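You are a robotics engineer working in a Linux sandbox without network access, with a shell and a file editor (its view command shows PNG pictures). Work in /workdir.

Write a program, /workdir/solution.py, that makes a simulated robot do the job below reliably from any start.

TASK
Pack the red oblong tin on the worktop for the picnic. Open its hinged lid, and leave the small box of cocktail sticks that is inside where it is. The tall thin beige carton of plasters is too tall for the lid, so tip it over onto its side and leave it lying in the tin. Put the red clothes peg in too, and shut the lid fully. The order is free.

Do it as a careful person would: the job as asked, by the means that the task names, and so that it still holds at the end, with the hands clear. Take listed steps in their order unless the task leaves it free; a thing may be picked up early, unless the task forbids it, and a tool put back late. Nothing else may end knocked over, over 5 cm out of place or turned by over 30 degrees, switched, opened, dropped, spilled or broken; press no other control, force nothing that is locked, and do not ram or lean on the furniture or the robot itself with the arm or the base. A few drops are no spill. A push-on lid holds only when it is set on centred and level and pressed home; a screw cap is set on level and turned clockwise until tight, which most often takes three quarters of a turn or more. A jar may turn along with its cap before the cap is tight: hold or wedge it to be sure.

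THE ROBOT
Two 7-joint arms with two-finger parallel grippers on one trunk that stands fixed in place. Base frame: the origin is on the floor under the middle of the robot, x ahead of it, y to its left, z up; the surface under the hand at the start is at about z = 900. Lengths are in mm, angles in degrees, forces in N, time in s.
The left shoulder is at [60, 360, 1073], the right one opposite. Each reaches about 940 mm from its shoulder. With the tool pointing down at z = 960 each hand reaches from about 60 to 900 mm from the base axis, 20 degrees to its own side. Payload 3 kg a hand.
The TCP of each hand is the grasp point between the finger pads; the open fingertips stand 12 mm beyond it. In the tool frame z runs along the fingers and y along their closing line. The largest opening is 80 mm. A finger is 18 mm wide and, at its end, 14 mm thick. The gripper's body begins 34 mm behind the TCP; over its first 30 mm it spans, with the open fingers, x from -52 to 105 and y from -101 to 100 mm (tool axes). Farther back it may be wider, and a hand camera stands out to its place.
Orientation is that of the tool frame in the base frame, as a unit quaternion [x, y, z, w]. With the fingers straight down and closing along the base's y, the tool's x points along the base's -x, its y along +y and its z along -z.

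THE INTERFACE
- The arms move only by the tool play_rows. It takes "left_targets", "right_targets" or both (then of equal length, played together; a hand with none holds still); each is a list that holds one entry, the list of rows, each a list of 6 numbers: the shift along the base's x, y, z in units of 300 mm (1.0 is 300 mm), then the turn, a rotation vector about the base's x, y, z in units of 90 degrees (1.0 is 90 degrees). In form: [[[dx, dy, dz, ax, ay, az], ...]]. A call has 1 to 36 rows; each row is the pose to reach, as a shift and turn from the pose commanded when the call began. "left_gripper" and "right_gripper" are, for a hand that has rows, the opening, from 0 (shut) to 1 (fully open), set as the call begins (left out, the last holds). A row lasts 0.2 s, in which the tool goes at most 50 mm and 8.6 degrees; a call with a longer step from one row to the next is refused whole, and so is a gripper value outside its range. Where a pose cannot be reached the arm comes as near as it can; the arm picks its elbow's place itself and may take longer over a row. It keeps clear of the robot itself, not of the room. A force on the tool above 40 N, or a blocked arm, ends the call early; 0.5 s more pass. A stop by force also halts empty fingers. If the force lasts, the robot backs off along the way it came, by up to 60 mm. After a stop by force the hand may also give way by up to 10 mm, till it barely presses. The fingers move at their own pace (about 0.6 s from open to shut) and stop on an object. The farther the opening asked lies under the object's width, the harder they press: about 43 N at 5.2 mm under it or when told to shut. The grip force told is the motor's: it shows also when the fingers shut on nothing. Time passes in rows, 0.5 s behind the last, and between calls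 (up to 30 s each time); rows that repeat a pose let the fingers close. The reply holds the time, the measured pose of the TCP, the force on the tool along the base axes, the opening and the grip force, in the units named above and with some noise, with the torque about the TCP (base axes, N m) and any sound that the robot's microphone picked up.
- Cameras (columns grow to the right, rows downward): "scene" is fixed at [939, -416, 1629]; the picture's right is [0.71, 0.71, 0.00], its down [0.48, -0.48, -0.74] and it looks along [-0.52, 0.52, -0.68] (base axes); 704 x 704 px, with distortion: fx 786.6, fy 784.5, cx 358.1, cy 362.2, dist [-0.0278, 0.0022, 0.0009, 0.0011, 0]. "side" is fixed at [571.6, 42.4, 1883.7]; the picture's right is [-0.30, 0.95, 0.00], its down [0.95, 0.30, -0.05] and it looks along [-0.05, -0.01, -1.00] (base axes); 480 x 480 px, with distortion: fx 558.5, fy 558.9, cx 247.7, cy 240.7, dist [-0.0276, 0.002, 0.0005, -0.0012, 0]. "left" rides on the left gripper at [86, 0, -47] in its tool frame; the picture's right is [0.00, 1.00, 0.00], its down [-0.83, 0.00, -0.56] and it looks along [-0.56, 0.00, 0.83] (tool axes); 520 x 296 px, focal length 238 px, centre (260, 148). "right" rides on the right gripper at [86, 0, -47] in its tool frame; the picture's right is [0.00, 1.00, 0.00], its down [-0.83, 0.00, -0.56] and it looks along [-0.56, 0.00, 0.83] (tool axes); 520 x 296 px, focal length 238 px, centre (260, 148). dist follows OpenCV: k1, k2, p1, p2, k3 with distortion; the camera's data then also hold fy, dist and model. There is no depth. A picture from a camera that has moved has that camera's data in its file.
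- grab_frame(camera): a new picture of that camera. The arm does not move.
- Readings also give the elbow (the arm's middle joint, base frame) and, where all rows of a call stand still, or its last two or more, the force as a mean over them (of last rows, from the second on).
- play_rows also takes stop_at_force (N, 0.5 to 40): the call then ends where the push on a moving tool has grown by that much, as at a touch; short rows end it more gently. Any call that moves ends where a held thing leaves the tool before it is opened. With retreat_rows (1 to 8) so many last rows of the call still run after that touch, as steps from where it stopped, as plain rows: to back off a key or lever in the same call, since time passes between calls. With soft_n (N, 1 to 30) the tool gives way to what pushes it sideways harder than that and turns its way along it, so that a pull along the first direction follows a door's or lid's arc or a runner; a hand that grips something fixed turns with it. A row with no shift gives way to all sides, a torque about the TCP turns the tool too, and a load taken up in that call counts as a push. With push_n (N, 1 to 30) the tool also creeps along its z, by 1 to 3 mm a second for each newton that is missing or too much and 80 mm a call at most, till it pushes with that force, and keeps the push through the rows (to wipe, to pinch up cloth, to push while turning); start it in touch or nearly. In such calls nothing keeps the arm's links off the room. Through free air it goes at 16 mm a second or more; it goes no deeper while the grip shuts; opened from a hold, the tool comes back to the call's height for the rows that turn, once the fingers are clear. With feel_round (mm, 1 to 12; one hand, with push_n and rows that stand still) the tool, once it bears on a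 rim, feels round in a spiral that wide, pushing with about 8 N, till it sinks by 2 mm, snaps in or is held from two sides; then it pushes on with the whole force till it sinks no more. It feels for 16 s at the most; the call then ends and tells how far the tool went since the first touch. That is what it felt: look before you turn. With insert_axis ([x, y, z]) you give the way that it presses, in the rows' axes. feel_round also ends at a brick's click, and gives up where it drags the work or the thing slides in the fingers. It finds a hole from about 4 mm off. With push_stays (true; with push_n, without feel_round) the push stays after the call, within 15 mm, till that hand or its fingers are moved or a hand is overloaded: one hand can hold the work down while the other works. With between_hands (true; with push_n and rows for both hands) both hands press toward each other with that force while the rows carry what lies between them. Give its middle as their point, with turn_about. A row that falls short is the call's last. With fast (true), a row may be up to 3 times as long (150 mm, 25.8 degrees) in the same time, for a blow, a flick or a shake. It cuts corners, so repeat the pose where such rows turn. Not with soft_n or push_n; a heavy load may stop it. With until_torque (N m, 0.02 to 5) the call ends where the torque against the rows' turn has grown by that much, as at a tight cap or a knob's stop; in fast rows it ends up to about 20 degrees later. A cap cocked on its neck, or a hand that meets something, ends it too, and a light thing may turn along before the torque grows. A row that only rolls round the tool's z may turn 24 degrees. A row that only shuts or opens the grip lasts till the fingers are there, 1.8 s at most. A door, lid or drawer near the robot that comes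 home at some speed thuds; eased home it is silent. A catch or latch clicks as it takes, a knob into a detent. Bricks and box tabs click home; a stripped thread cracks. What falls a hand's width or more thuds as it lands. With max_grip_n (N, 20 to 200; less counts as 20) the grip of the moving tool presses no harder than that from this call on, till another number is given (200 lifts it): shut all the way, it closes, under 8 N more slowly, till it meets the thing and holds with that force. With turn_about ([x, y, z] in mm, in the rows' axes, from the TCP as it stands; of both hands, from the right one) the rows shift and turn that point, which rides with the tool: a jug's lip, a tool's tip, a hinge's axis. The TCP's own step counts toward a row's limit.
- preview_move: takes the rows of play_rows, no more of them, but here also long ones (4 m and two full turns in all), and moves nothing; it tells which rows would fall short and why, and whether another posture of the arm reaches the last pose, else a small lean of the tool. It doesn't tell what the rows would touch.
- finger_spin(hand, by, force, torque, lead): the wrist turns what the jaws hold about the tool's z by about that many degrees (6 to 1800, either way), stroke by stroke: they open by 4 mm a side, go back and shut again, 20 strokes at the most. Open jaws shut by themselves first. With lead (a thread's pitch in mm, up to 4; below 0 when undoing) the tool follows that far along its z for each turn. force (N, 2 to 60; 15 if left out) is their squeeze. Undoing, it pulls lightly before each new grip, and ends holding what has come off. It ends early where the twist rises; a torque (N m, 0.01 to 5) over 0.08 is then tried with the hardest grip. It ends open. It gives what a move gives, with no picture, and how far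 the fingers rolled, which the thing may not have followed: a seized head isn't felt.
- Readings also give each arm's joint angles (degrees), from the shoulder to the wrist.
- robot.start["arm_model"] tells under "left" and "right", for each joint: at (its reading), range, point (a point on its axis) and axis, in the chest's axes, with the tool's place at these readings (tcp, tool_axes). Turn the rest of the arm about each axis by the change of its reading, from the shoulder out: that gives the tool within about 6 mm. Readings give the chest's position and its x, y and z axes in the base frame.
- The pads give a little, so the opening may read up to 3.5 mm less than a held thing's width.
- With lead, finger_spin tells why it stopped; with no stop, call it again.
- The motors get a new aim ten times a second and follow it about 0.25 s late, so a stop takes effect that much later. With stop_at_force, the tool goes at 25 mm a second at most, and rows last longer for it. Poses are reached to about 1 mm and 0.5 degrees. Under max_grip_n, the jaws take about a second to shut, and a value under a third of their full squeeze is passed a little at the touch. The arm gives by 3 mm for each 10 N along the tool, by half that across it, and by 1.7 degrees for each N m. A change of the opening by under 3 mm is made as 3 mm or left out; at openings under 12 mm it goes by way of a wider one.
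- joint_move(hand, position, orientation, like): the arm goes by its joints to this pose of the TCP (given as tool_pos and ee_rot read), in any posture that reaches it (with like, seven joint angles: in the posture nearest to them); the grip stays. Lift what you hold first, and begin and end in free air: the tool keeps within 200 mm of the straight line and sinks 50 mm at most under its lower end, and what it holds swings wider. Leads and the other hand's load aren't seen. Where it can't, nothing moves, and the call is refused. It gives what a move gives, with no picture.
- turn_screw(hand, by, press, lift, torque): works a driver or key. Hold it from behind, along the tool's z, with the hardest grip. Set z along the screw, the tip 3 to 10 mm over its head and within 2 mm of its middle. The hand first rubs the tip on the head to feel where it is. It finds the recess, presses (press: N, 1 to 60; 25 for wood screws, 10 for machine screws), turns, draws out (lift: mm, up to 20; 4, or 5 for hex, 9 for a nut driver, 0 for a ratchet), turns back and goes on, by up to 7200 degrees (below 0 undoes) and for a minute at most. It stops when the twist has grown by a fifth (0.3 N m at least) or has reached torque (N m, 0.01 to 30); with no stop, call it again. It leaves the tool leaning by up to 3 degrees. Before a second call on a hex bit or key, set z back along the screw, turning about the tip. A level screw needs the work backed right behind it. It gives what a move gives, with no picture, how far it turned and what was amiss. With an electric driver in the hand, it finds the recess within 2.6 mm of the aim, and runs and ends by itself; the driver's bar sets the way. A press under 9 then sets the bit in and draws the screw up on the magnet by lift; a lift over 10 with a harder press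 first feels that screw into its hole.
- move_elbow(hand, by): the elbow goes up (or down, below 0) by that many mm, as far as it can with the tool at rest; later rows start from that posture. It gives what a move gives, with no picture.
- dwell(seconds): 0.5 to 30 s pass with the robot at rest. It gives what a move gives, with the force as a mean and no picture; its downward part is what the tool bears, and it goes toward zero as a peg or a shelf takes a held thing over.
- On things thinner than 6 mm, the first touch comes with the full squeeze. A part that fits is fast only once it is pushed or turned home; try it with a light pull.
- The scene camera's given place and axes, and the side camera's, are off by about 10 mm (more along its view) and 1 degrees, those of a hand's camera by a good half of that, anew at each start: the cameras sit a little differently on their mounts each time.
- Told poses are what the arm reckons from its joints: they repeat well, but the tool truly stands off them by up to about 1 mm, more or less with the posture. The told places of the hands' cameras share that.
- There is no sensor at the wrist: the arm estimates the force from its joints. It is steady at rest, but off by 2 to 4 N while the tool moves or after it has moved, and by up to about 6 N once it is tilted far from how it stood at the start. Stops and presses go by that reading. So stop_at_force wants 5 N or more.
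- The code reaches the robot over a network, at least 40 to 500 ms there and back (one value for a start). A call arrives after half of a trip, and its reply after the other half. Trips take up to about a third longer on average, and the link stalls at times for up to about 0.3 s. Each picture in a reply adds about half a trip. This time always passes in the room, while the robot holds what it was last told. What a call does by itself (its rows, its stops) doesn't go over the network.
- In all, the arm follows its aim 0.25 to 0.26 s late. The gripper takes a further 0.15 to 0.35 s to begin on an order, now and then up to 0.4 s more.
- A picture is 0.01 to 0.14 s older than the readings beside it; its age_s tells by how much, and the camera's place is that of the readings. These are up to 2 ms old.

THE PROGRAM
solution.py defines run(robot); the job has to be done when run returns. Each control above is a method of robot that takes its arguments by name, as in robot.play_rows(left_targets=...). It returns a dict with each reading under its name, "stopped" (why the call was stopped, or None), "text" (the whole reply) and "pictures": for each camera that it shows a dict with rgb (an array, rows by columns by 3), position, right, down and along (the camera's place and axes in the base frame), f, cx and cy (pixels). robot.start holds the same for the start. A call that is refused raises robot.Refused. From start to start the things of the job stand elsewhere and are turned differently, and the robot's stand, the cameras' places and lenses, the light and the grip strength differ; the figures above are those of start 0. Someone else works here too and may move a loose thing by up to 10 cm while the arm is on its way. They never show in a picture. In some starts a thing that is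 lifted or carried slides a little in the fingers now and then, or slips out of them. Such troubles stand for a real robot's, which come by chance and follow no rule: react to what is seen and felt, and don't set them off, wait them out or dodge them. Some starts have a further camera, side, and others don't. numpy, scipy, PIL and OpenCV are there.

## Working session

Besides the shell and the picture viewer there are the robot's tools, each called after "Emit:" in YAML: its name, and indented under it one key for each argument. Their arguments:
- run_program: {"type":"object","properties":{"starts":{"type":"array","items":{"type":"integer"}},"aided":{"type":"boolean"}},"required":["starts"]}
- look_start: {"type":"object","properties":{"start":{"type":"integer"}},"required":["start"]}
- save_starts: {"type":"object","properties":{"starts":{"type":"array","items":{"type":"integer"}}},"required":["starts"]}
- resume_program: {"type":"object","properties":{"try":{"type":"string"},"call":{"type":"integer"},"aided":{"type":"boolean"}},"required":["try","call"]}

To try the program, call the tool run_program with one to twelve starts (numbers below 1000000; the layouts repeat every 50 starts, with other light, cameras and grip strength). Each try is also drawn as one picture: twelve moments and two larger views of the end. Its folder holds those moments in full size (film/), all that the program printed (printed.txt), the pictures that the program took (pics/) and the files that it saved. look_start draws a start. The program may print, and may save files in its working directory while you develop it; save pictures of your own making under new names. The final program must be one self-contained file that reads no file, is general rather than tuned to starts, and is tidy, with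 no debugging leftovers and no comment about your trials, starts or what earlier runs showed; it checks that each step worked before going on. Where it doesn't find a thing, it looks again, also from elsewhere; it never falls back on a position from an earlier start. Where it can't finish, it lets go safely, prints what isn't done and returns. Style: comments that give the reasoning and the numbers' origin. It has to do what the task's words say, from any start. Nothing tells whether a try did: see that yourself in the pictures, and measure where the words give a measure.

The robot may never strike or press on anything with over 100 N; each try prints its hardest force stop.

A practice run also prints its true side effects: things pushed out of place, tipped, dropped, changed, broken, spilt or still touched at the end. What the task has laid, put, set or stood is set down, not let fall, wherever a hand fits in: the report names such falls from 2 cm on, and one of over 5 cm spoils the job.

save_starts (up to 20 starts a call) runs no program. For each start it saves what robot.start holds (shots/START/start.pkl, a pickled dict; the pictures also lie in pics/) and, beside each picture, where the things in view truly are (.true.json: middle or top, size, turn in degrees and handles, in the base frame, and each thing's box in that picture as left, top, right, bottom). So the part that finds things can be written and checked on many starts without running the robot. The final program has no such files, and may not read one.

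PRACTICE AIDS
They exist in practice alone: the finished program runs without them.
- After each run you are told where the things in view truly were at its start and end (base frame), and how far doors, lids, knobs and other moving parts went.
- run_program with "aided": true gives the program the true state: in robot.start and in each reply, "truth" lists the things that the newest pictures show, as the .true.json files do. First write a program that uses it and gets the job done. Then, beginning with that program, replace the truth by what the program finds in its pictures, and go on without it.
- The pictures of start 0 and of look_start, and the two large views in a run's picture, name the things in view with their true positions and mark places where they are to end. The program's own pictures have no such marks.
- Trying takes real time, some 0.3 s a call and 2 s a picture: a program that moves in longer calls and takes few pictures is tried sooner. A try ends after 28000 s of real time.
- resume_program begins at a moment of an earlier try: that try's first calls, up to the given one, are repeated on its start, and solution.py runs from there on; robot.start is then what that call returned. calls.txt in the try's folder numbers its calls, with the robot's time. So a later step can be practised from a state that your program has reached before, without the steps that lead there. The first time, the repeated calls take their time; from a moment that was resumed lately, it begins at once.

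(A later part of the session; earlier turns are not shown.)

```bash
cd /workdir; cat parts/50_arm.py parts/60_plan.py
```

```text
# ------------------------------------------------------------------ the arm
# From the robot's arm model: the tool's axis passes the forearm's end at 88 mm,
# 207 mm behind the TCP; upper arm and forearm are 327 and 393 mm long.

def shoulder(hand):
    return np.array([60, 360 * SIDE[hand], 1073])


def wrist_frame(hand, places, axes):
    """For TCP places and tool axes: a frame at the forearm's end, with z along the tool
    and x toward it, and the sine of the wrist's bend. The elbow is taken to be up."""
    knuckle = places - 207 * axes
    out = knuckle - shoulder(hand)
    span = np.clip(np.linalg.norm(out, axis=-1, keepdims=True) - 75, 200, 719)
    dip = np.arccos((span ** 2 + 393 ** 2 - 327 ** 2) / (2 * span * 393)) + np.radians(12)
    out = unit(out)
    forearm = np.cos(dip) * out - np.sin(dip) * unit(Z - out[..., 2:] * out)
    across = np.cross(axes, forearm)
    toward = unit(np.cross(across, axes))
    frame = shift(*np.moveaxis(knuckle - 88 * toward, -1, 0))
    frame[..., :3, :3] = np.stack([toward, unit(across), axes], -1)
    return frame, np.linalg.norm(across, axis=-1)


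def last_joint(hand, poses):
    """The last joint's angle, which can go from -209 to 119 degrees."""
    frame, _ = wrist_frame(hand, poses[..., :3, 3], poses[..., :3, 2])
    return (SIDE[hand] * (180 - heading(inverse(frame) @ poses)) + 225) % 360 - 225


def spare_reach(hand, frame):
    return 712 - np.linalg.norm(frame[..., :3, 3] - shoulder(hand), axis=-1)


def ease(hand, poses):
    """The least reserve, in mm of reach or degrees of a wrist joint; below 0 is too little."""
    frame, bend = wrist_frame(hand, poses[..., :3, 3], poses[..., :3, 2])
    roll = 156 - abs(last_joint(hand, poses) + 45)
    return np.minimum.reduce([spare_reach(hand, frame), roll, np.degrees(np.arcsin(np.minimum(bend, 1))) - 25])


def leaning(lean, flip=0):
    """A tool that points down, its body leaning toward +x; unflipped, the camera is on -x."""
    return turn(Y, np.add(lean, 180)) @ turn(Z, flip)


# The hand and wrist as balls (x, y, z, radius), after the task's figures and the pictures.
PALM = np.vstack([grid((-14, 0, 14), np.linspace(-89, 89, 17), [-45], [12]),
                  grid([0], np.linspace(-72, 72, 7), (-66, -92), [31]),
                  grid([-36], (-6, 6), (-52, -68, -84), [17]),          # the black box
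                  [(93, 0, -58, 22), (70, 0, -80, 10), (50, 0, -95, 10)],       # camera and stalk
                  grid([0], [0], (-130, -165, -205, -245), [47]),
                  grid([0], (-62, 62), [-130], [32])])
FINGER = np.vstack([grid((-5, 5), (4, 10), (8, 1, -6), [4.5]), grid([0], (9, 17), (-18, -28), [10])])
WRIST = np.array([(44, 0, 0, 49), (0, -12, 0, 48), (0, 20, 0, 50), (0, 55, 0, 52), (0, 86, 0, 47), (-50, 70, -22, 48)])


def hand_balls(opening):
    finger = FINGER + (0, opening / 2, 0, 0)
    return np.vstack([PALM, finger, finger * (1, -1, 1, 1)])


def thing_balls(thing):
    """Balls of 5 mm that fill a thing's box, close enough for no wall to pass between."""
    points = grid(*[np.linspace(5 - s / 2, s / 2 - 5, int(s / 15) + 2) for s in thing.size])
    return np.pad(apply(thing.pose, points), ((0, 0), (0, 1)), constant_values=5)


def gap(centres, radii, boxes):
    """The least distance from a set of balls to the boxes, for each of a stack of sets."""
    least = np.full(centres.shape[:-2], np.inf)
    for pose, size in boxes:
        out = abs((centres - pose[:3, 3]) @ pose[:3, :3]) - np.divide(size, 2)
        outside = np.maximum(out, 0)
        distance = np.sqrt(np.einsum("...i,...i", outside, outside)) + np.minimum(out.max(-1), 0)
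        least = np.minimum(least, (distance - radii).min(-1))
    return least


def clearance(hand, poses, balls, boxes):
    frame, _ = wrist_frame(hand, poses[..., :3, 3], poses[..., :3, 2])
    wrist = WRIST[:, :3] * (1, SIDE[hand], 1)       # its motor stands out toward the other arm
    centres = np.concatenate([apply(poses, balls[:, :3]), apply(frame, wrist)], -2)
    return gap(centres, np.r_[balls[:, 3], WRIST[:, 3]], boxes)


def line(a, b, mm=20.0, degrees=4.0):
    """Poses on the straight way from a (left out) to b."""
    move = b[:3, 3] - a[:3, 3]
    spin = Rotation.from_matrix(b[:3, :3] @ a[:3, :3].T).as_rotvec(degrees=True)
    count = int(max(np.linalg.norm(move) / mm, np.linalg.norm(spin) / degrees)) + 1
    share = np.arange(1, count + 1)[:, None] / count
    poses = shift(*(a[:3, 3] + share * move).T)
    poses[:, :3, :3] = Rotation.from_rotvec(share * spin, degrees=True).as_matrix() @ a[:3, :3]
    return poses


def sweep(hand, a, b, height, bow):
    """Three legs from a to b: up to a height, across on a way that bows out sideways, down.

    The last joint turns evenly on the way across, so it never meets its stops, and
    places out of reach are drawn in toward the shoulder."""
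    def poses(places, share):
        axes = unit(a[:3, 2] + share * (b[:3, 2] - a[:3, 2]))
        beyond = np.maximum(-spare_reach(hand, wrist_frame(hand, places, axes)[0]), 0)[:, None]
        places = places - 1.15 * beyond * unit((places - shoulder(hand)) * (1, 1, 0))
        made = wrist_frame(hand, places, axes)[0] @ turn(Z, 180 - SIDE[hand] * (first + share[:, 0] * (last - first)))
        made[:, :3, 3] = places
        return made

    def shares(count):
        return np.linspace(0, 1, int(count) + 2)[:, None]

    first, last = last_joint(hand, a), last_joint(hand, b)
    start, end = a[:3, 3], b[:3, 3]
    up, over = (np.maximum(p, (-np.inf, -np.inf, height)) for p in (start, end))
    tilt = np.degrees(np.arccos(np.clip(a[:3, 2] @ b[:3, 2], -1, 1)))
    rise, fall = shares((up - start)[2] / 20), shares((over - end)[2] / 20)
    run = shares(max(np.hypot(np.linalg.norm(over - up), 2.5 * bow) / 20, np.hypot(last - first, tilt) / 4))
    aside = bow * np.sin(np.pi * run) * unit(np.cross(Z, over - up))
    return (poses(start + rise * (up - start), 0 * rise), poses(up + run * (over - up) + aside, run),
            poses(over + fall * (end - over), 0 * fall + 1))


def route(hand, a, b, balls, boxes, heights, over_x=-np.inf):
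    """The lowest and straightest clear sweep from a to b that stays beyond over_x, or None.

    Across, it keeps 12 mm from everything; up and down may be as tight as the ends are."""
    tight = np.minimum(clearance(hand, np.array([a, b]), balls, boxes) - 1, 1.5)
    over_x = min(over_x, a[0, 3] - 5, b[0, 3] - 5)
    for height, bow in sorted(grid(heights, (0, 70, -70, 140, -140)), key=lambda c: c[0] + 0.5 * abs(c[1])):
        legs = sweep(hand, a, b, height, bow)
        if legs[1][:, 0, 3].min() >= over_x and all(
                ease(hand, legs[i][1:]).min() > -6 and clearance(hand, legs[i], balls, boxes).min() > need
                for i, need in ((1, 12), (0, tight[0]), (2, tight[1]))):
            return legs
    return None


# ---------------------------------------------------------------- planning

class Scene(namedtuple("Scene", "front back tin angle things")):
    """What is known: the free strip of worktop, the tin, its lid's angle, the loose things."""

    def without(self, *names):
        return self._replace(things={n: t for n, t in self.things.items() if n not in names})

    def having(self, name, thing):
        return self._replace(things={**self.things, name: thing})

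    def tin_solids(self):
        return [apply(self.tin, BODY), apply(lid_pose(self.tin, self.angle), LID)]

    def in_tin(self, pose):
        x, y, _ = (inverse(self.tin) @ pose)[:3, 3]
        return abs(x) < 65 and abs(y) < 90

    def with_tin(self, tin, angle):
        """What is in the tin moves with it."""
        moved = tin @ inverse(self.tin)
        inside = {n: Thing(moved @ t.pose, t.size) for n, t in self.things.items() if self.in_tin(t.pose)}
        return self._replace(tin=tin, angle=angle, things={**self.things, **inside})

    def inside(self):
        return [n for n, t in self.things.items() if self.in_tin(t.pose)]

    def loose(self, *left_out):
        return list(self.without(*left_out, *self.inside()).things.values())

    def room_boxes(self):
        """The back row has clear glasses, which pictures hardly show, so it counts as steps
        all along: the mugs' handles, then the height of the jug, then the appliances."""
        steps = [(shift(self.back + x + 300, 0, TOP), (600, 3000, 2 * z)) for x, z in ((-20, 92), (5, 111), (110, 320))]
        return [(shift(700, 0, TOP - 100), (2000, 3000, 200)), *steps]

    def tin_boxes(self):
        lid = lid_pose(self.tin, self.angle)
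        boxes = [(lid @ shift(z=(RIM + LID_TOP) / 2), (130, 180, LID_TOP - RIM)), (lid @ shift(71, 0, 84), TAB)]
        for s in (-1, 1):
            boxes += [(self.tin @ shift(64 * s, 0, RIM / 2), (2, 180, RIM)),
                      (self.tin @ shift(0, 88.5 * s, RIM / 2), (130, 3, RIM))]
        return boxes

    def boxes(self):
        """All that is in the way, the worktop first."""
        return self.room_boxes() + self.tin_boxes() + list(self.things.values())


# reach and hold are the tool's pose in the thing's frame before and after the fingers shut.
Grasp = namedtuple("Grasp", "reach hold opening width cost")
Move = namedtuple("Move", "hand grasp goal")
STAND_OFF = shift(z=-70)        # from there, what the fingers aim at is in the picture's middle
# What a plan may allow itself, tried in this order: how high it carries, how far the peg's
# middle sinks after it is let go, and how much nearer the back row the hand comes.
Leeway = namedtuple("Leeway", "height fall deeper")
LEEWAYS = [Leeway(*n) for n in ((1110, 20, 0), (1230, 20, 0), (1230, 25, 0), (1230, 36, 0), (1230, 36, 18), (1230, 36, 40))]
PLAY = 10.0                     # the fingers open by this much to let go


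def carton_grasps(size, tipping):
    """15 mm inside the top. For tipping, at a corner and leaning, so as to stay
    above the worktop through a quarter turn."""
    z = max(size[2] / 2 - 15, 19 - size[2] / 2)
    ways = (grid([size[0] / 2 - 15], (15, 30, 45, 60, 75), (0, 180), (0, 180)) if tipping else
            grid((0, 18, -18, 36, -36), (0, 10, -10, 20, -20), (0, 180), [0]))
    poses = turn(Z, ways[:, 3]) @ shift(ways[:, 0], 0, z) @ leaning(ways[:, 1], ways[:, 2])
    costs = abs(ways[:, 1] - 45) / 3 if tipping else abs(ways[:, 0]) / 2 + abs(ways[:, 1]) / 2
    return [Grasp(p, p, min(size[1] + 35, 80), size[1], c) for p, c in zip(poses, costs)]


def low_grip(x, lean, flip):
    """A grip on the peg with the fingertips' lowest corner 1.5 mm over the worktop."""
    height = 1.5 + 12 * np.cos(np.radians(lean)) + 9 * abs(np.sin(np.radians(lean)))
    return shift(x, 0, height - PEG[2] / 2) @ leaning(lean, flip)


def peg_grasps(packing):
    """The palm is longer than the tin, so the fingertips stay 35 mm above its floor. For
    packing, the peg is thus taken by its jaws with the tool leaning, and then hangs down.
    Where room is short it may be taken askew (it turns as the fingers shut, but only near
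    its middle; farther out it would shoot away) or end to end."""
    if packing:
        grips = [low_grip(-28, -lean, flip) for lean, flip in grid((40, 31, 26, 20), (180, 0))]
        return [Grasp(grip, grip, 36, 10, 0) for grip in grips]
    grasps = []
    for lean, flip in grid((0, 20, -20, 35, -35), (0, 180)):
        grip, lengthwise = low_grip(0, lean, flip), turn(Z, 90) @ low_grip(0, lean, flip)
        grasps += [Grasp(shift(x) @ turn(Z, askew) @ grip, shift(x) @ grip, 40 + 0.6 * abs(askew), 12,
                         abs(lean) / 4 + abs(askew) / 2 - x / 4)
                   for x, askew in [(-22, 0), *grid([-6], range(-54, 55, 18))]]
        grasps.append(Grasp(lengthwise, lengthwise, 80, PEG[0], 60 + abs(lean) / 4))
    return grasps


def packing_goals(scene, name, leeway):
    """Free poses in the tin and their costs. The open lid leaves the palm room only along the
    hinge, so both things lie across the tin: the carton best far from the sticks, the peg
    between them. The peg is let go with its far end on the floor and its middle under 20 mm
    up; higher only where the hand fits in no deeper."""
    sticks = scene.things.get("sticks")
    side = np.sign((inverse(scene.tin) @ sticks.pose)[1, 3]) if sticks else 0
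    taken = [scene.things[n] for n in scene.without(name).inside()]
    if name == "carton":
        y, yaw = grid(np.arange(-48, 49, 12) if side else [0], (0, 180)).T
        size, goals, costs = ON_SIDE, placed(0, y, FLOOR + ON_SIDE[2] / 2, yaw), abs(y + 30 * side) / 2
    else:
        x, y, yaw, way = grid((8, 20), np.arange(-54, 55, 9) if side else [0], (0, 180), range(7)).T
        hang, above = np.array([(31, 0), (34, 0), (38, 0), (44, 0), (31, 12), (22, 20), (31, 18)])[way.astype(int)].T
        fall = above + PEG[0] / 2 * np.sin(np.radians(hang)) + PEG[2] / 2 * (np.cos(np.radians(hang)) - 1)
        size, goals = PEG, placed(x, y, FLOOR + PEG[2] / 2 + fall, yaw) @ turn(Y, hang)
        costs = np.where(fall < leeway.fall, 6 * (fall - fall.min()) + abs(y - 20 * side) / 4, np.inf)
        if side and "carton" not in scene.inside():         # keep the carton's place free
            ends = packing_ends(scene, "carton", leeway, True) or packing_ends(scene, "carton", leeway, False)
            taken += [Thing(move.goal, ON_SIDE) for _, move in ends[:1]]
    goals = scene.tin @ goals
    # Nothing is to end on top of something else.
    free = room_round(goals, size, scene.tin_boxes() + [(pose, (*s[:2], 300)) for pose, s in taken]) > 5
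    free &= costs < np.inf
    return goals[free], costs[free]


def room_round(poses, size, boxes):
    return gap(apply(poses, thing_balls(Thing(np.eye(4), size))[:, :3]), 5, boxes)


def lowering(scene, goal, size):
    """How far a thing comes straight down onto its goal: from 15 mm above worktop or rim."""
    return 15 + (TOP + RIM - solid(Thing(goal, size))[:, 2].min() if scene.in_tin(goal) else 5)


def end_costs(scene, name, hand, grasp, poses, taking, margin=0):
    """How awkward it is to take a thing from, or put it at, each pose; inf where it can't be done."""
    worktop, *others = scene.without(name).boxes()
    tools = (poses @ (grasp.reach if taking else grasp.hold))[:, None]
    rises = shift(z=np.linspace(0, lowering(scene, poses[0], scene.things[name].size), 4))
    ways = np.concatenate([rises @ tools, tools @ shift(z=np.linspace(0, STAND_OFF[2, 3], 4)[1:])], 1)
    spare = ease(hand, ways).min(1) - margin
    costs, near = np.full(len(poses), np.inf), spare > 0
    if near.any():
        balls = hand_balls(grasp.opening if taking else grasp.width + PLAY)
        rooms = clearance(hand, ways[near], balls, others) - margin
        fits = (rooms.min(1) > 2) & (clearance(hand, ways[near, 0], balls, [worktop]) > 0.5)
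        costs[near] = np.where(fits, np.maximum(25 - spare[near], 0) + 2 * np.maximum(12 - rooms[:, 1:].min(1), 0), np.inf)
    return costs


def carrying(scene, name, hand, start, held, goal, highest):
    """A route for a held thing to above its goal. What slips out shouldn't fall far or
    off the worktop, so it goes as low as it can, and never beyond the front edge."""
    balls = np.vstack([hand_balls(held.size[1]), thing_balls(held)])
    end = shift(z=lowering(scene, goal, held.size)) @ goal @ inverse(held.pose)
    heights = np.arange(min(start[2, 3], end[2, 3]), highest, 25)
    return route(hand, start, end, balls, scene.without(name).boxes(), heights, scene.front + 30)


def whole_way(scene, name, move, highest):
    """The tool's poses through a move, or None if the thing can't be carried there."""
    hand, grasp, goal = move
    thing = scene.things[name]
    taken = thing.pose @ grasp.reach
    legs = carrying(scene, name, hand, shift(z=20) @ taken, Thing(inverse(grasp.hold), thing.size), goal, highest)
    if legs is None:
        return None
    return [taken @ STAND_OFF, taken, *legs[1][::4], legs[2][-1], goal @ grasp.hold, goal @ grasp.hold @ STAND_OFF]


def best_first(offers, count):
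    """The cheapest possible few of each hand's (cost, move, ...); alike moves fail alike."""
    offers = sorted((o for o in offers if o[0] < np.inf), key=lambda o: o[0])
    return sorted((o for hand in SIDE for o in [o for o in offers if o[1].hand == hand][:count]), key=lambda o: o[0])


def when_packing(scene, name):
    """The scene as it will be when a thing goes in: the lid open, the peg before the carton."""
    return scene if scene.angle >= AJAR else scene._replace(angle=OPEN).without(*["peg"] * (name == "carton"))


def packing_ends(scene, name, leeway, as_it_lies):
    """The best moves that end in the tin; if as_it_lies, only with grasps that the thing offers now."""
    pose, size = scene.things[name]
    if as_it_lies and size not in (ON_SIDE, PEG):
        return []
    goals, goal_costs = packing_goals(scene, name, leeway)
    offers = []
    for hand, grasp in itertools.product(SIDE, peg_grasps(True) if name == "peg" else carton_grasps(ON_SIDE, False)):
        cost = grasp.cost + (end_costs(scene, name, hand, grasp, pose[None], True)[0] if as_it_lies else 0)
        if cost < np.inf and len(goals):
            costs = cost + goal_costs + end_costs(scene, name, hand, grasp, goals, False)
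            offers += [(costs[i], Move(hand, grasp, goals[i])) for i in np.argsort(costs)[:2]]
    return best_first(offers, 10)


def plan_packing(scene, name, leeway, reachable):
    """A move that takes a thing from where it is into the tin, or None."""
    ahead, scene = scene.angle < AJAR, when_packing(scene, name)
    for _, move in best_first(packing_ends(scene, name, leeway, True), 3):
        way = whole_way(scene, name, move, leeway.height)
        if way and (ahead or reachable(move.hand, way)):
            return move
    return None


def free_spots(scene, name):
    """Places on the worktop with room round them, those on the way to the tin first."""
    spots = grid(np.arange(scene.front + 75, scene.back - 70, 45), np.arange(-480, 481, 40), [TOP + 10])
    spots = spots[gap(spots[:, None], 0, scene.without(name).boxes()[1:]) > 65]
    length = sum(k * np.linalg.norm((spots - p[:3, 3])[:, :2], axis=1)
                 for k, p in ((1, scene.things[name].pose), (1.3, scene.tin)))
    return spots[np.argsort(length + np.maximum(scene.front + 120 - spots[:, 0], 0))]


def plan_setting_out(scene, name, leeway, reachable):
    """A move on the worktop after which a thing can be packed, or None. It tips the carton
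    onto its narrow side (a flat one first onto its end), turns a thing or hands it over."""
    pose, size = scene.things[name]
    tipping = size in (UPRIGHT, FLAT)
    after = size[::-1] if tipping else size
    takes = best_first([(grasp.cost + end_costs(scene, name, hand, grasp, pose[None], True)[0], Move(hand, grasp, None))
                        for grasp in (peg_grasps(False) if size == PEG else carton_grasps(size, tipping))
                        for hand in SIDE], 8)
    later = when_packing(scene, name).having(name, Thing(pose, after))
    packs = packing_ends(later, name, leeway, False) if size != FLAT else [(0, Move(take.hand, None, None)) for _, take in takes[:1]]
    tried = 0
    for x, y, _ in free_spots(scene, name) if takes and packs else ():
        rests = placed(x, y, TOP + after[2] / 2, np.arange(0, 360, 22.5))
        # The other loose thing needs room for the hand as well.
        room = np.minimum(room_round(rests, after, scene.without(name).boxes()[1:]),
                          room_round(rests, after, scene.loose(name)) - 60)
        useful = (room > 35) & (tipping | (mismatch(rests, pose, cuboid(after)) > 15))
        # The next grip gets a margin, as the thing will lie a little differently.
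        onward = np.array([cost + (end_costs(later, name, pack.hand, pack.grasp, rests, True, 6) if pack.grasp else 0 * room)
                           for cost, pack in packs]) + np.where(useful, 0, np.inf)
        offers = []
        for cost, (hand, grasp, _) in takes if onward.min() < np.inf else ():
            # Tipping brings the grasped side to the top.
            goals = rests @ turn(Y, -90) @ turn(Z, 180 * (grasp.hold[0, 3] < 0)) if tipping else rests
            costs = (cost + onward.min(0) + 10 * np.linalg.norm(goals[:, :3, 1] - pose[:3, 1], axis=1)
                     + end_costs(scene, name, hand, grasp, goals, False))
            i = np.argmin(costs)
            offers.append((costs[i], Move(hand, grasp, goals[i]), Thing(rests[i], after), packs[np.argmin(onward[:, i])][1]))
        for _, move, rest, pack in best_first(offers, 1):
            way = whole_way(scene, name, move, leeway.height)
            if way and (size == FLAT or whole_way(later.having(name, rest), name, pack, leeway.height)) and reachable(move.hand, way):
                return move
            tried += 1
        if tried > 40:
            break
    return None


def plan_move(scene, name, reachable):
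    """The next move toward packing a thing, taking no more leeway than is needed, or None."""
    for leeway, planner in itertools.product(LEEWAYS, (plan_packing, plan_setting_out)):
        move = planner(scene._replace(back=scene.back + leeway.deeper), name, leeway, reachable)
        if move:
            return move
    return None


def tools_at(tin, lean, flip, points, x, z):
    """Tool poses, leaning toward the tin's front, that have the points at (x, 0, z) when unflipped."""
    tools = tin @ leaning(lean) @ shift(-x, 0, -z) @ turn(Z, flip)
    tools[:, :3, 3] += points[:, :3, 3] - tin[:3, 3]
    return tools


def lid_angles(start, end):
    return np.linspace(start, end, int(abs(end - start) / 3) + 2)


def leading(tin, lean, flip, start, end):
    """The tool's poses as it leads the lid by its tab, which juts 12 mm from the lid's edge.
    The fingers, 18 mm wide, pinch its sides 6 mm from their tips and keep 2.5 mm off that edge."""
    angles = lid_angles(start, end)
    slant = np.radians(angles + lean)
    grips = lid_pose(tin, angles) @ shift(67.5 + 6 * abs(np.sin(slant)) + 9 * abs(np.cos(slant)), 0, 84)
    return tools_at(tin, lean, flip, grips, 0 * angles, 6)


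def pushing(tin, lean, flip, start, end):
    """The tool's poses as shut fingers push the tab's underside, from 8 degrees ahead of it.
    They overlap it by 9 mm; once the lid slants away from them, their tips bear on it."""
    angles = lid_angles(start - 8, end)
    side = 9 + 9 * np.tan(np.radians(np.maximum(angles + lean - 90, 0)))
    return tools_at(tin, lean, flip, lid_pose(tin, angles) @ shift(77, 0, 82), side, 3)


def plan_lid(scene, manner, end, reachable):
    """The hand, lean and flip with which to turn the lid to an angle."""
    found = []
    for deeper, hand, (lean, flip) in itertools.product({leeway.deeper for leeway in LEEWAYS}, SIDE,
                                                        grid(range(-20, 31, 10), (0, 180))):
        others = scene._replace(back=scene.back + deeper).room_boxes() + list(scene.things.values())
        way = manner(scene.tin, lean, flip, scene.angle, end)
        way = np.concatenate([way[:1] @ STAND_OFF, way[::4], way[-1:], way[-1:] @ shift(z=-30)])
        spare, room = ease(hand, way).min(), clearance(hand, way, hand_balls(45), others).min()
        for tool, angle in ((way[1], scene.angle), (way[-2], end)):
            room = min(room, gap(apply(tool, PALM[:, :3]), PALM[:, 3], scene._replace(angle=angle).tin_boxes()))
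        if spare > 0 and room > 3 and np.ptp(last_joint(hand, way)) < 90:
            cost = 10 * deeper + max(30 - spare, 0) + max(20 - room, 0) + abs(lean + 5) / 2
            found.append((cost, hand, lean, flip, way))
    for _, hand, lean, flip, way in sorted(found, key=lambda f: f[0]):
        if reachable(hand, way):
            return hand, lean, flip
    raise GiveUp("neither hand reaches the lid's tab")


def plan_look(scene, target, toward, at_work):
    """A hand and pose from which the camera sees a point from about that direction."""
    yaws, leans, distances = grid(np.arange(0, 360, 30), (0, 12, 24, 34), (280, 330)).T
    tools = turn(Z, yaws) @ leaning(leans)
    cameras = tools @ CAMERA
    tools[:, :3, 3] = target - distances[:, None] * cameras[:, :3, 2] - cameras[:, :3, 3]
    off = np.degrees(np.arccos(np.clip(-cameras[:, :3, 2] @ unit(toward), -1, 1)))
    offers = []
    for hand in SIDE:
        spare, room = ease(hand, tools), clearance(hand, tools[:, None], hand_balls(80), scene.boxes())[:, 0]
        costs = 2 * off + distances / 10 + np.maximum(30 - spare, 0) + 15 * (hand != at_work[0])
        costs += abs(last_joint(hand, tools) - last_joint(hand, at_work[1][hand])) / 15
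        costs[(spare < 5) | (room < 20)] = np.inf
        offers.append((costs.min(), hand, tools[np.argmin(costs)]))
    cost, hand, pose = min(offers, key=lambda o: o[0])
    return (hand, pose) if cost < np.inf else None
```

```bash
cd /workdir; cat parts/70_robot.py parts/80_job.py; cat tail.py; cat dev.py
```

```text
# --------------------------------------------------------------- the robot

class Arms:
    """The robot's controls in terms of poses."""

    def __init__(self, robot):
        self.robot, self.reading = robot, robot.start
        self.mounts = dict.fromkeys(SIDE, np.eye(4))

    def pose(self, hand):
        pose = shift(*self.reading[f"{hand}_tool_pos"])
        pose[:3, :3] = Rotation.from_quat(self.reading[f"{hand}_ee_rot"]).as_matrix()
        return pose

    def width(self, hand):
        return self.reading[f"{hand}_width"]

    def rows(self, hand, poses):
        """Rows count from the commanded pose, but a stop resets that; the measured one
        is always within 1 mm of it."""
        start, poses = self.pose(hand), np.array(poses)
        turns = Rotation.from_matrix(poses[:, :3, :3] @ start[:3, :3].T).as_rotvec(degrees=True)
        for before, now in zip(turns, turns[1:]):       # a turn goes on past 180 degrees
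            now -= 360 * unit(now) * (np.linalg.norm(now - before) > 180)
        return {f"{hand}_targets": [np.hstack([(poses[:, :3, 3] - start[:3, 3]) / 300, turns / 90]).tolist()]}

    def move(self, hand, poses, pace=40.0, **options):
        """Go through the poses at about pace mm a row. Gives how far short of the last it ends."""
        way = [self.pose(hand), *poses]
        fine = np.concatenate([way[:1], *[line(a, b, pace / 6, pace / 36) for a, b in zip(way, way[1:])]])
        turns = Rotation.from_matrix(fine[1:, :3, :3] @ np.swapaxes(fine[:-1, :3, :3], 1, 2)).magnitude()
        steps = np.maximum(np.linalg.norm(np.diff(fine[:, :3, 3], axis=0), axis=1), 6 * np.degrees(turns))
        rows = fine[1:][np.diff(np.cumsum(steps) // pace, append=np.inf) > 0]
        # With 20 rows a call, no row's turn from the call's start comes to 180 degrees.
        for first in range(0, len(rows), 20):
            self.reading = self.robot.play_rows(**self.rows(hand, rows[first:first + 20]), **options)
            if self.reading["stopped"]:
                break
        return mismatch(self.pose(hand), way[-1], cuboid((60, 60, 60)))

    def feel(self, hand, *poses):
        """A slow move that ends at a touch; under 6 N the force's own drift would end it."""
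        return self.move(hand, poses, 5.0, stop_at_force=6)

    def grip(self, hand, opening):
        """Set the fingers, with the least force that can be asked for. Gives their width."""
        self.reading = self.robot.play_rows(**self.rows(hand, [self.pose(hand)] * 8), max_grip_n=20,
                                            **{f"{hand}_gripper": min(opening / 80, 1)})
        return self.width(hand)

    def reaches(self, hand, poses):
        """Whether the arm itself finds that it can go through the poses from where it is."""
        picked = np.array(poses)[np.unique(np.linspace(0, len(poses) - 1, 36).round().astype(int))]
        return f"{hand} hand would fall short" not in self.robot.preview_move(**self.rows(hand, picked))

    def look(self, hand):
        view = View(hand, self.robot.grab_frame(camera=hand)["pictures"][hand], self.width(hand))
        view.pose = view.told @ self.mounts[hand]
        return view


# ----------------------------------------------------------------- the job

# For the left hand, mirrored for the right: x, y, z, yaw, lean. The views overlap widely
# and come from all round, and the hand stays above the open lid (220 mm).
SURVEY = [(590, 120, 1200, 55, 0), (560, 380, 1200, 0, 0), (640, 170, 1200, -90, 0), (650, 220, 1170, 180, 30)]
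PARK = (420, 500, 1250, -45, 0)
SIZES = {"carton": (UPRIGHT, ON_SIDE, FLAT), "peg": (PEG,), "sticks": (STICKS,)}
LAYERS = {"carton": card_layers, "peg": red_layers}
LAYERS_IN_TIN = {"carton": bright_layers, "peg": red_layers, "sticks": green_layers}


def posture(hand, x, y, z, yaw, lean):
    return placed(x, SIDE[hand] * y, z, SIDE[hand] * yaw) @ leaning(lean)


class Job:
    def __init__(self, robot):
        self.arms = Arms(robot)
        self.scene = None
        self.at_work = "right"      # the other hand is parked
        self.unreached = []         # (hand, pose) where an arm fell short
        self.tab_missed = []        # the tin's supposed poses where no tab was felt

    # ---- getting about

    def way_to(self, hand, pose):
        """Empty, the hand crosses above the upright carton's height, wherever that may be."""
        boxes = self.scene.boxes() if self.scene else [(shift(700, 0, TOP), (2000, 3000, 2))]
        return route(hand, self.arms.pose(hand), pose, hand_balls(80), boxes, np.arange(1075, 1300, 30))

    def follow(self, hand, legs, pace, **options):
        for leg in legs:
            if mismatch(self.arms.pose(hand), leg[-1], cuboid((60, 60, 60))) > 1.5:
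                short = self.arms.move(hand, leg, pace, **options)
                if self.arms.reading["stopped"]:
                    raise Mishap(f"the {hand} hand met something or lost what it held")
                if short > 12 and leg is legs[-1]:
                    self.unreached.append((hand, leg[-1]))
                    raise Mishap(f"the {hand} hand didn't get where it was sent")

    def use(self, hand):
        if hand != self.at_work:
            self.go(self.at_work, posture(self.at_work, *PARK))
            self.at_work = hand

    def go(self, hand, pose, opening=80):
        self.use(hand)
        legs = self.way_to(hand, pose)
        if legs is None:
            raise Mishap(f"the {hand} hand has no clear way")
        self.follow(hand, legs[:1], 40)
        self.follow(hand, legs[1:], 40, **{f"{hand}_gripper": opening / 80})
        if abs(self.arms.width(hand) - opening) > 3:
            self.arms.grip(hand, opening)

    def reachable(self, hand, way):
        if any(h == hand and mismatch(np.array(way), pose, cuboid((60, 60, 60))).min() < 15 for h, pose in self.unreached):
            return False
        self.use(hand)
        legs = self.way_to(hand, way[0])
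        return legs is not None and self.arms.reaches(hand, [*legs[1][::6], legs[1][-1], *way])

    # ---- looking

    def look_at(self, target, toward=Z):
        """A list of the one view of a point, empty if no hand gets there."""
        plan = plan_look(self.scene, target, toward, (self.at_work, {h: self.arms.pose(h) for h in SIDE}))
        if plan is None:
            return []
        self.go(*plan)
        return [self.arms.look(plan[0])]

    def survey(self):
        """Look over the whole worktop and find everything afresh."""
        views = []
        for hand in sorted(SIDE, key=lambda h: (h == self.at_work) == (self.scene is None)):
            for place in SURVEY:
                self.go(hand, posture(hand, *place))
                views.append(self.arms.look(hand))
        if self.scene is None:
            self.arms.mounts = calibrate(views)
        front, back = self.scene[:2] if self.scene else free_strip(views)
        area = shift((front + back) / 2 + 5), (back - front + 30, 1200)
        tin, angle, quality = find_tin(views, area)
        note("tin", tin, angle, quality)
        if quality < 0.4:
            raise Mishap("the tin isn't to be seen")
        scene = self.scene or Scene(front, back, tin, angle, {})
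        self.scene = scene.without(*set(scene.things) - set(scene.inside())).with_tin(tin, angle)
        if angle >= AJAR:
            self.look_inside()
        for name in ("carton", "peg"):
            if name not in self.scene.things:
                self.find_outside(name, views, area)
        if angle == 0:
            self.find_front(views)

    def find_front(self, views):
        """The tab is on the wall that bears the lettering: its contrast is 0.16 and more, the
        plain wall's under 0.08. A side where the fingers have missed the tab comes second."""
        def promise(tin):
            misses = sum(mismatch(tin, tried, BODY) < 10 for tried in self.tab_missed)
            return -misses, lettering(views, tin, hidden) or 0.12

        tins, hidden = [self.scene.tin, self.scene.tin @ turn(Z, 180)], [*map(solid, self.scene.loose())]
        for tin in sorted(tins, key=lambda t: t[0, 0]):
            if all(lettering(views, t, hidden) is None for t in tins):
                views = views + self.look_at(apply(tin, np.array([(65, 0, 45)]))[0], tin[:3, 0] + 1.4 * Z)
        note("lettering", [lettering(views, t, hidden) for t in tins])
        self.scene = self.scene.with_tin(max(tins, key=promise), 0.0)

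    def find_outside(self, name, views, area):
        """Where the views don't show the thing, look straight down at more places."""
        middle = (self.scene.front + self.scene.back) / 2
        for more in ([], grid([middle], (-380, -130, 130, 380), [TOP])):
            views = views + [view for place in more for view in self.look_at(place)]
            thing, quality = find_thing(views, LAYERS[name], SIZES[name], TOP, area, self.scene.tin_solids(), 10)
            note(name, thing, quality)
            if quality > FAIR:
                self.scene = self.scene.having(name, thing)
                return
        raise Mishap(f"the {name} isn't to be seen")

    def look_inside(self):
        """Measure the open tin and what lies in it. What was seen there before may now be hidden."""
        views = self.look_at(self.scene.tin[:3, 3])
        self.scene = self.scene.with_tin(*self.refit_tin(views))
        for name, sizes in SIZES.items():
            if name not in self.scene.things:
                thing, quality = find_thing(views, LAYERS_IN_TIN[name], sizes, TOP + FLOOR, (self.scene.tin, (110, 160)), [], 4)
                note("inside", name, thing, quality, None if thing is None else inverse(self.scene.tin) @ thing.pose)
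                if quality > FAIR and self.scene.in_tin(thing.pose):
                    self.scene = self.scene.having(name, thing)

    def refit_tin(self, views, hidden=()):
        tin, angle, quality = fit_tin(views, self.scene.tin, self.scene.angle, [*map(solid, self.scene.loose()), *hidden], 4.0)
        note("tin", tin, angle, quality)
        if quality < 0.35:
            raise Mishap("the tin isn't where it was")
        return tin, angle

    def check_tin(self, view, hidden=()):
        """From close by only a part of the tin shows and its fit is good to just 3 mm, so a
        smaller change isn't believed. Gives the lid's angle."""
        tin, angle = self.refit_tin([view], hidden)
        if np.linalg.norm((tin - self.scene.tin)[:, 3]) > 4 or mismatch(tin, self.scene.tin, BODY) > 7:
            self.scene = self.scene.with_tin(tin, self.scene.angle)
        return angle

    def refit_thing(self, name, view):
        """Measure a thing on the worktop from close by. One that was pushed along itself
        still fits its old place fairly well, so the surroundings are searched too."""
        old, hidden = self.scene.things[name], self.scene.tin_solids()
        thing, quality = fit_thing([view], LAYERS[name], old, hidden)
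        rival, rival_quality = find_thing([view], LAYERS[name], [old.size], TOP, (old.pose, (130, 130)), hidden, 3)
        note(name, thing, quality, rival, rival_quality)
        if quality < 0.4 or rival_quality > quality + 0.1 and np.linalg.norm((rival.pose - thing.pose)[:, 3]) > 6:
            raise Mishap(f"the {name} isn't where it was")
        self.scene = self.scene.having(name, thing)
        return thing

    # ---- handling

    def check_grip(self, name, hand, grasp):
        """The pads give by up to 3.5 mm, and the peg tapers."""
        note("width", self.arms.width(hand), grasp.width)
        if abs(self.arms.width(hand) - grasp.width) > 5:
            raise Mishap(f"the {name} isn't in the fingers as it should be")

    def take(self, name, hand, grasp):
        """Grip a thing and lift it by 20 mm. Gives the tool's pose at the grip."""
        self.go(hand, self.scene.things[name].pose @ grasp.reach @ STAND_OFF, grasp.opening)
        tool = self.refit_thing(name, self.arms.look(hand)).pose @ grasp.reach
        try:
            if self.arms.feel(hand, tool @ shift(z=-55), tool) > 4:
                raise Mishap(f"the fingers met something on their way to the {name}")
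            self.arms.grip(hand, 0)
            self.arms.look(hand)  # dev
            self.check_grip(name, hand, grasp)
        except Mishap:
            self.release(hand, grasp.opening)
            raise
        self.arms.feel(hand, shift(z=20) @ tool)
        return tool

    def carry(self, name, hand, held, goal):
        for leeway in LEEWAYS:
            scene = self.scene._replace(back=self.scene.back + leeway.deeper)
            legs = carrying(scene, name, hand, self.arms.pose(hand), held, goal, leeway.height + 25)
            if legs:
                return self.follow(hand, legs, 25)
        raise Mishap(f"there is no clear way for the {name}")

    def put(self, name, hand, grasp, goal):
        """Carry the held thing to above its goal, lower it, let go and draw back."""
        held = Thing(inverse(grasp.hold), self.scene.things[name].size)
        self.arms.look(hand)  # dev
        self.check_grip(name, hand, grasp)
        self.carry(name, hand, held, goal)
        view = self.arms.look(hand)
        self.check_grip(name, hand, grasp)
        if self.scene.in_tin(goal):
            in_tin = inverse(self.scene.tin) @ goal
            self.check_tin(view, [apply(view.tool, solid(held))])
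            goal = self.scene.tin @ in_tin
        tool = goal @ inverse(held.pose)
        above = shift(z=lowering(self.scene, goal, held.size)) @ tool
        short = self.arms.feel(hand, above, tool)
        note("put short", short, self.arms.reading["stopped"])
        # A thing that has slid down in the fingers touches early, but the sticks' box is 25 mm high.
        if short > 20:
            self.arms.feel(hand, above)
            raise Mishap(f"the {name} met something on its way down")
        self.release(hand, self.arms.width(hand) + PLAY)
        self.scene = self.scene.having(name, settled(Thing(goal, held.size)))

    def put_back(self, name, hand, grasp, taken):
        """Set a held thing down where it was taken or, failing that, on what is below it."""
        try:
            self.put(name, hand, grasp, taken @ inverse(grasp.hold))
        except Mishap:
            if self.arms.grip(hand, 0) > 4:
                self.arms.feel(hand, shift(z=TOP + 10 - self.arms.pose(hand)[2, 3]) @ self.arms.pose(hand))
                self.release(hand, self.arms.width(hand) + PLAY)

    def release(self, hand, opening):
        self.arms.grip(hand, opening)
        self.arms.feel(hand, self.arms.pose(hand) @ STAND_OFF)

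    def transfer(self, name, move):
        """Make a move, and see that the thing has ended where it should."""
        hand, grasp, goal = move
        note("move", name, hand, goal, grasp.cost, goal @ grasp.hold)
        taken = self.take(name, hand, grasp)
        try:
            self.put(name, hand, grasp, goal)
        except Mishap:
            if self.arms.grip(hand, 0) > 4:       # right after a slip, the fingers are still closing
                self.put_back(name, hand, grasp, taken)
            raise
        if not self.scene.in_tin(goal):
            self.refit_thing(name, self.arms.look(hand))
            return
        self.scene = self.scene.without(name)
        self.look_inside()
        if name not in self.scene.things:
            raise Mishap(f"the {name} isn't to be seen in the tin")

    def approach_lid(self, manner, end, opening):
        """Measure the lid from close by and bring the fingers to its tab. Gives the hand and its way on."""
        hand, lean, flip = plan_lid(self.scene, manner, end, self.reachable)
        note("lid", hand, lean, flip)
        self.go(hand, manner(self.scene.tin, lean, flip, self.scene.angle, end)[0] @ STAND_OFF, 45)
        angle = self.check_tin(self.arms.look(hand))
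        self.scene = self.scene._replace(angle=angle)
        way = manner(self.scene.tin, lean, flip, self.scene.angle, end)
        self.arms.move(hand, [way[0] @ shift(z=-50)], 10, **{f"{hand}_gripper": opening / 80})
        if self.arms.feel(hand, way[0]) > 5:
            self.arms.feel(hand, way[0] @ STAND_OFF)
            raise Mishap("the fingers met something on their way to the tab")
        return hand, way[1:]

    def lead_lid(self, end):
        """Turn the lid by its tab, pinched so lightly (2.2 mm under its width) that it swivels between the pads."""
        hand, way = self.approach_lid(leading, end, 45)
        try:
            if self.arms.grip(hand, TAB[1] - 2.2) < TAB[1] - 0.8:
                self.tab_missed.append(self.scene.tin)
                raise Mishap("the tab isn't between the fingers")
            short = self.arms.move(hand, way, 7.0, stop_at_force=12)
            note("lid short", short, self.arms.width(hand), self.arms.reading["stopped"])
            self.scene = self.scene._replace(angle=end)
            if short > 12 or self.arms.width(hand) < TAB[1] - 0.8:
                raise Mishap("the lid didn't go all the way")
        finally:
            self.arms.grip(hand, 45)
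            self.arms.feel(hand, self.arms.pose(hand) @ shift(z=-30))

    def push_lid(self):
        """Open the steep lid fully. Led by the tab so far, it would drag the light tin along."""
        hand, way = self.approach_lid(pushing, OPEN, 0)
        short = self.arms.move(hand, way, 7.0, stop_at_force=12)
        note("push short", short, self.arms.reading["stopped"])
        self.arms.feel(hand, self.arms.pose(hand) @ shift(z=-30))
        self.scene = self.scene._replace(angle=OPEN)
        self.look_inside()

    def press_lid(self):
        """Press the lid home with shut fingers. Their height then tells if it is: 2 mm are 1 degree."""
        hand = self.at_work
        tool = self.arms.pose(hand)
        lowest = 12 * -tool[2, 2] + 9 * abs(tool[2, 0])
        tool[:3, 3] = apply(self.scene.tin, np.array([(40, 0, LID_TOP + lowest)]))[0]
        self.arms.move(hand, [shift(z=30) @ tool], 10, **{f"{hand}_gripper": 0})
        for force in (8, 24):       # the task gives 24 N as the most that a clip takes
            self.arms.move(hand, [shift(z=-12) @ tool], 5.0, stop_at_force=force)
            gape = self.arms.pose(hand)[2, 3] - tool[2, 3]
            note("gape", gape, self.arms.reading[f"{hand}_contact_force"], self.arms.reading["stopped"])
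            self.arms.move(hand, [shift(z=30) @ tool], 10)
            if abs(gape) < 2.5:
                return
        raise Mishap("the lid isn't shut fully")

    # ---- the order of things

    def waiting(self):
        """What is yet to be packed. A carton that stands in the tin doesn't count as packed."""
        packed = [n for n in self.scene.inside() if self.scene.things[n].size != UPRIGHT] if self.scene else []
        return [name for name in ("carton", "peg") if name not in packed]

    def setting_out(self, scene):
        """A thing that has to be moved on the worktop before it can be packed, and that move."""
        for name in self.waiting():
            move = plan_move(scene, name, self.reachable)
            if move and not scene.in_tin(move.goal):
                return name, move
        return None

    def step(self):
        """Do the next thing that the scene calls for. Tells whether that was the last."""
        waiting = self.waiting()
        if not waiting:
            self.lead_lid(0.0)
            self.press_lid()
        elif self.scene.angle < STEEP - 15:
            # The open lid is in the way, so things are set out before it goes up.
            chore = self.setting_out(self.scene)
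            self.transfer(*chore) if chore else self.lead_lid(STEEP)
        elif self.scene.angle < AJAR:
            self.push_lid()
        else:
            self.pack(waiting[::-1])
        return not waiting

    def pack(self, names):
        """Bring one thing nearer to being packed. The peg is best first: it leaves the fingers more room."""
        for name in names:
            move = plan_move(self.scene, name, self.reachable)
            if move:
                return self.transfer(name, move)
        if not self.setting_out(self.scene._replace(angle=0.0)):
            raise GiveUp(f"no hand can bring the {names[0]} into the tin")
        return self.lead_lid(0.0)       # only the lid is in the way

    def work(self):
        for _ in range(12):
            try:
                self.survey()
                for _ in range(14):
                    if self.step():
                        return
            except Mishap as mishap:
                print(f"Looking again: {mishap}.")
                note("MISHAP", mishap)
        raise GiveUp("too much went wrong")


def run(robot):
    job = Job(robot)
    try:
        job.work()
        job.go(job.at_work, posture(job.at_work, *PARK))
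    except (GiveUp, Mishap) as reason:
        print("Not done:", reason)


# ---- dev tail
import pickle, time as _time, traceback
_LOG, _VIEWS, _J = [], [], []
def _fmt(v):
    if isinstance(v, str) and v.startswith('stopped in'): return 'STOP'
    if isinstance(v, Thing): return _fmt(v.pose) + 'h%d' % v.size[2]
    if isinstance(v, np.ndarray) and v.shape == (4, 4):
        return '(%.1f %.1f %.1f|%.1f p%.1f)' % (*v[:3, 3], heading(v), np.degrees(np.arcsin(np.clip(-v[2, 0], -1, 1))))
    if isinstance(v, (float, np.floating)): return '%.2f' % v
    if isinstance(v, (list, tuple, np.ndarray)): return '[' + ' '.join(_fmt(x) for x in v) + ']'
    return str(v)
def note(*a):
    t = _J[0].arms.reading['time_s'] if _J else 0
    _LOG.append('%5.0f v%d ' % (t, len(_VIEWS) - 1) + ' '.join(_fmt(v) for v in a))
class _Spy:
    def __init__(s, r): s.r = r; s.start = r.start; s.Refused = r.Refused; s.calls = []
    def __getattr__(s, n):
        def f(**k):
            out = getattr(s.r, n)(**k)
            s.calls.append((n, k, {a: b for a, b in out.items() if a != 'pictures'}))
            if n == 'grab_frame':
                h = k['camera']; j = _J[0]
                _VIEWS.append(dict(hand=h, picture=out['pictures'][h], truth=out.get('truth'), width=j.arms.width(h), scene=None if j.scene is None else tuple(j.scene[:4]) + ({n: tuple(t) for n, t in j.scene.things.items()},),
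                                   where=[f.name for f in traceback.extract_stack()[-6:-2]], call=len(s.calls)))
            if n == 'preview_move' and any('fall short' in a for a in out): note('PREVIEW', out['text'][:300])
            if n == 'play_rows' and (out['stopped'] or 'short' in out['text'] or 'sound' in out['text'] or 'hear' in out['text']):
                note('call', len(s.calls), (out['stopped'] or '')[:70], {a: str(b)[:150] for a, b in out.items() if a not in s.start and a not in ('truth', 'stopped') and 'allow' not in a and 'stopped' not in a and 'mean' not in a})
            return out
        return f
_run, _init = run, Job.__init__
def _new_init(self, robot):
    _init(self, robot); _J.append(self)
Job.__init__ = _new_init
def run(robot):
    spy = _Spy(robot); t0 = _time.process_time()
    try:
        _run(spy)
    except Exception:
        note(traceback.format_exc()); print('CRASH', traceback.format_exc()[-300:])
    finally:
        note('cpu', _time.process_time() - t0)
        open('log.txt', 'w').write('\n'.join(_LOG) + '\n')
        pickle.dump(dict(views=_VIEWS, mounts=_J[0].arms.mounts, calls=spy.calls), open('log.pkl', 'wb'))
import glob, pickle, json, time, sys, os, numpy as np, cv2
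np.set_printoptions(precision=2, suppress=True, linewidth=200)
src=''.join(open(f).read() for f in sorted(glob.glob('/workdir/parts/*.py'))).rstrip()+'\n'
open('/workdir/main.py','w').write(src)
from main import *
import main as M, gt
IDS=[0,3,4,7,10,13,16,22,30,33,34,39]
def survey(i):
    return [View(h,p,80) for h,p,t in pickle.load(open(f'/workdir/runs/006_start{i}/views.pkl','rb'))]
def calibrated(i):
    v=survey(i); m=pickle.load(open(f'/workdir/my/mounts{i}.pkl','rb'))
    for x in v: x.pose=x.told@m[x.hand]
    return v
def true_scene(i):
    T=gt.things(i); t=T['crackers tin']; c=T['fabric plasters box']; p=T['clothes peg']
    pc=apply(placed(*p['centre'],p['yaw']),np.array([[0,-4.3,0]]))[0]
    return placed(*t['centre'][:2],TOP,t['yaw']-90), Thing(placed(*c['centre'],c['yaw']),UPRIGHT), Thing(placed(pc[0],pc[1],905.5,p['yaw']),PEG)
def draw(v,solids,img=None,sc=1):
    im=np.ascontiguousarray(v.rgb[...,::-1].astype(np.uint8)) if img is None else np.repeat(np.nan_to_num(np.clip(img,0,1)*255,nan=100).astype(np.uint8)[...,None],3,2)
    im=cv2.resize(im,None,fx=sc,fy=sc,interpolation=cv2.INTER_LINEAR)
    for s in solids:
        cv2.polylines(im,[cv2.convexHull(np.round(np.clip((v.project(s)+.5)*sc-.5,-9999,9999)*8).astype(np.int32))],True,(0,255,0),1,cv2.LINE_AA,3)
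    return im
def sheet(ims,cols,out='my/a.png'):
    H=max(i.shape[0] for i in ims); W=max(i.shape[1] for i in ims)
    ims=[cv2.copyMakeBorder(i,0,H-i.shape[0],0,W-i.shape[1],0) for i in ims]
    while len(ims)%cols: ims.append(ims[0]*0)
    cv2.imwrite(out,np.vstack([np.hstack(ims[i:i+cols]) for i in range(0,len(ims),cols)]))
def err(a,b,sym=360):
    d=a[:3,3]-b[:3,3]; return '(%.1f %.1f %.1f°)'%(d[0],d[1],(heading(a)-heading(b)+sym/2)%sym-sym/2)
def load_run(name):
    L=pickle.load(open(f'/workdir/runs/{name}/log.pkl','rb')); V=[]
    for d in L['views']:
        v=View(d['hand'],d['picture'],d['width']); v.pose=v.told@L['mounts'][v.hand]; v.where=d['where']; v.call=d['call']
        s=d['scene']; v.scene=None if s is None else Scene(*s[:4],{n:Thing(*t) for n,t in s[4].items()})
        t=d['truth']; t=t['things'] if isinstance(t,dict) else (t or [])
        v.truth={}
        for x in t:
            if 'centre' in x: v.truth.setdefault(x['name'],x)
        V.append(v)
    return V,L['calls']
def bgr(v): return np.ascontiguousarray(v.rgb[...,::-1].astype(np.uint8))
def show(r,a,b,thing='clothes peg'):
    V,C=load_run(r); print(r)
    for n in range(a,b+1):
        name,k,o=C[n-1]
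        if name=='play_rows':
            h='left' if 'left_targets' in k else 'right'
            print(' ',n,h[0],len(k[h+'_targets'][0]),*[y if 'gripper' in x else x[:4] for x,y in k.items() if 'targets' not in x],'t',o['time_s'],o[h+'_tool_pos'],'F',o[h+'_contact_force'],'w',o[h+'_width'],(o['stopped'] or '')[11:60],o.get('heard') or '')
        elif name=='grab_frame':
            print(' ',n,'look v%d'%[v.call for v in V].index(n),[(x['centre'],x['yaw'],x.get('tilt')) for x in o['truth'] if x['name']==thing and 'centre' in x][:1])
```

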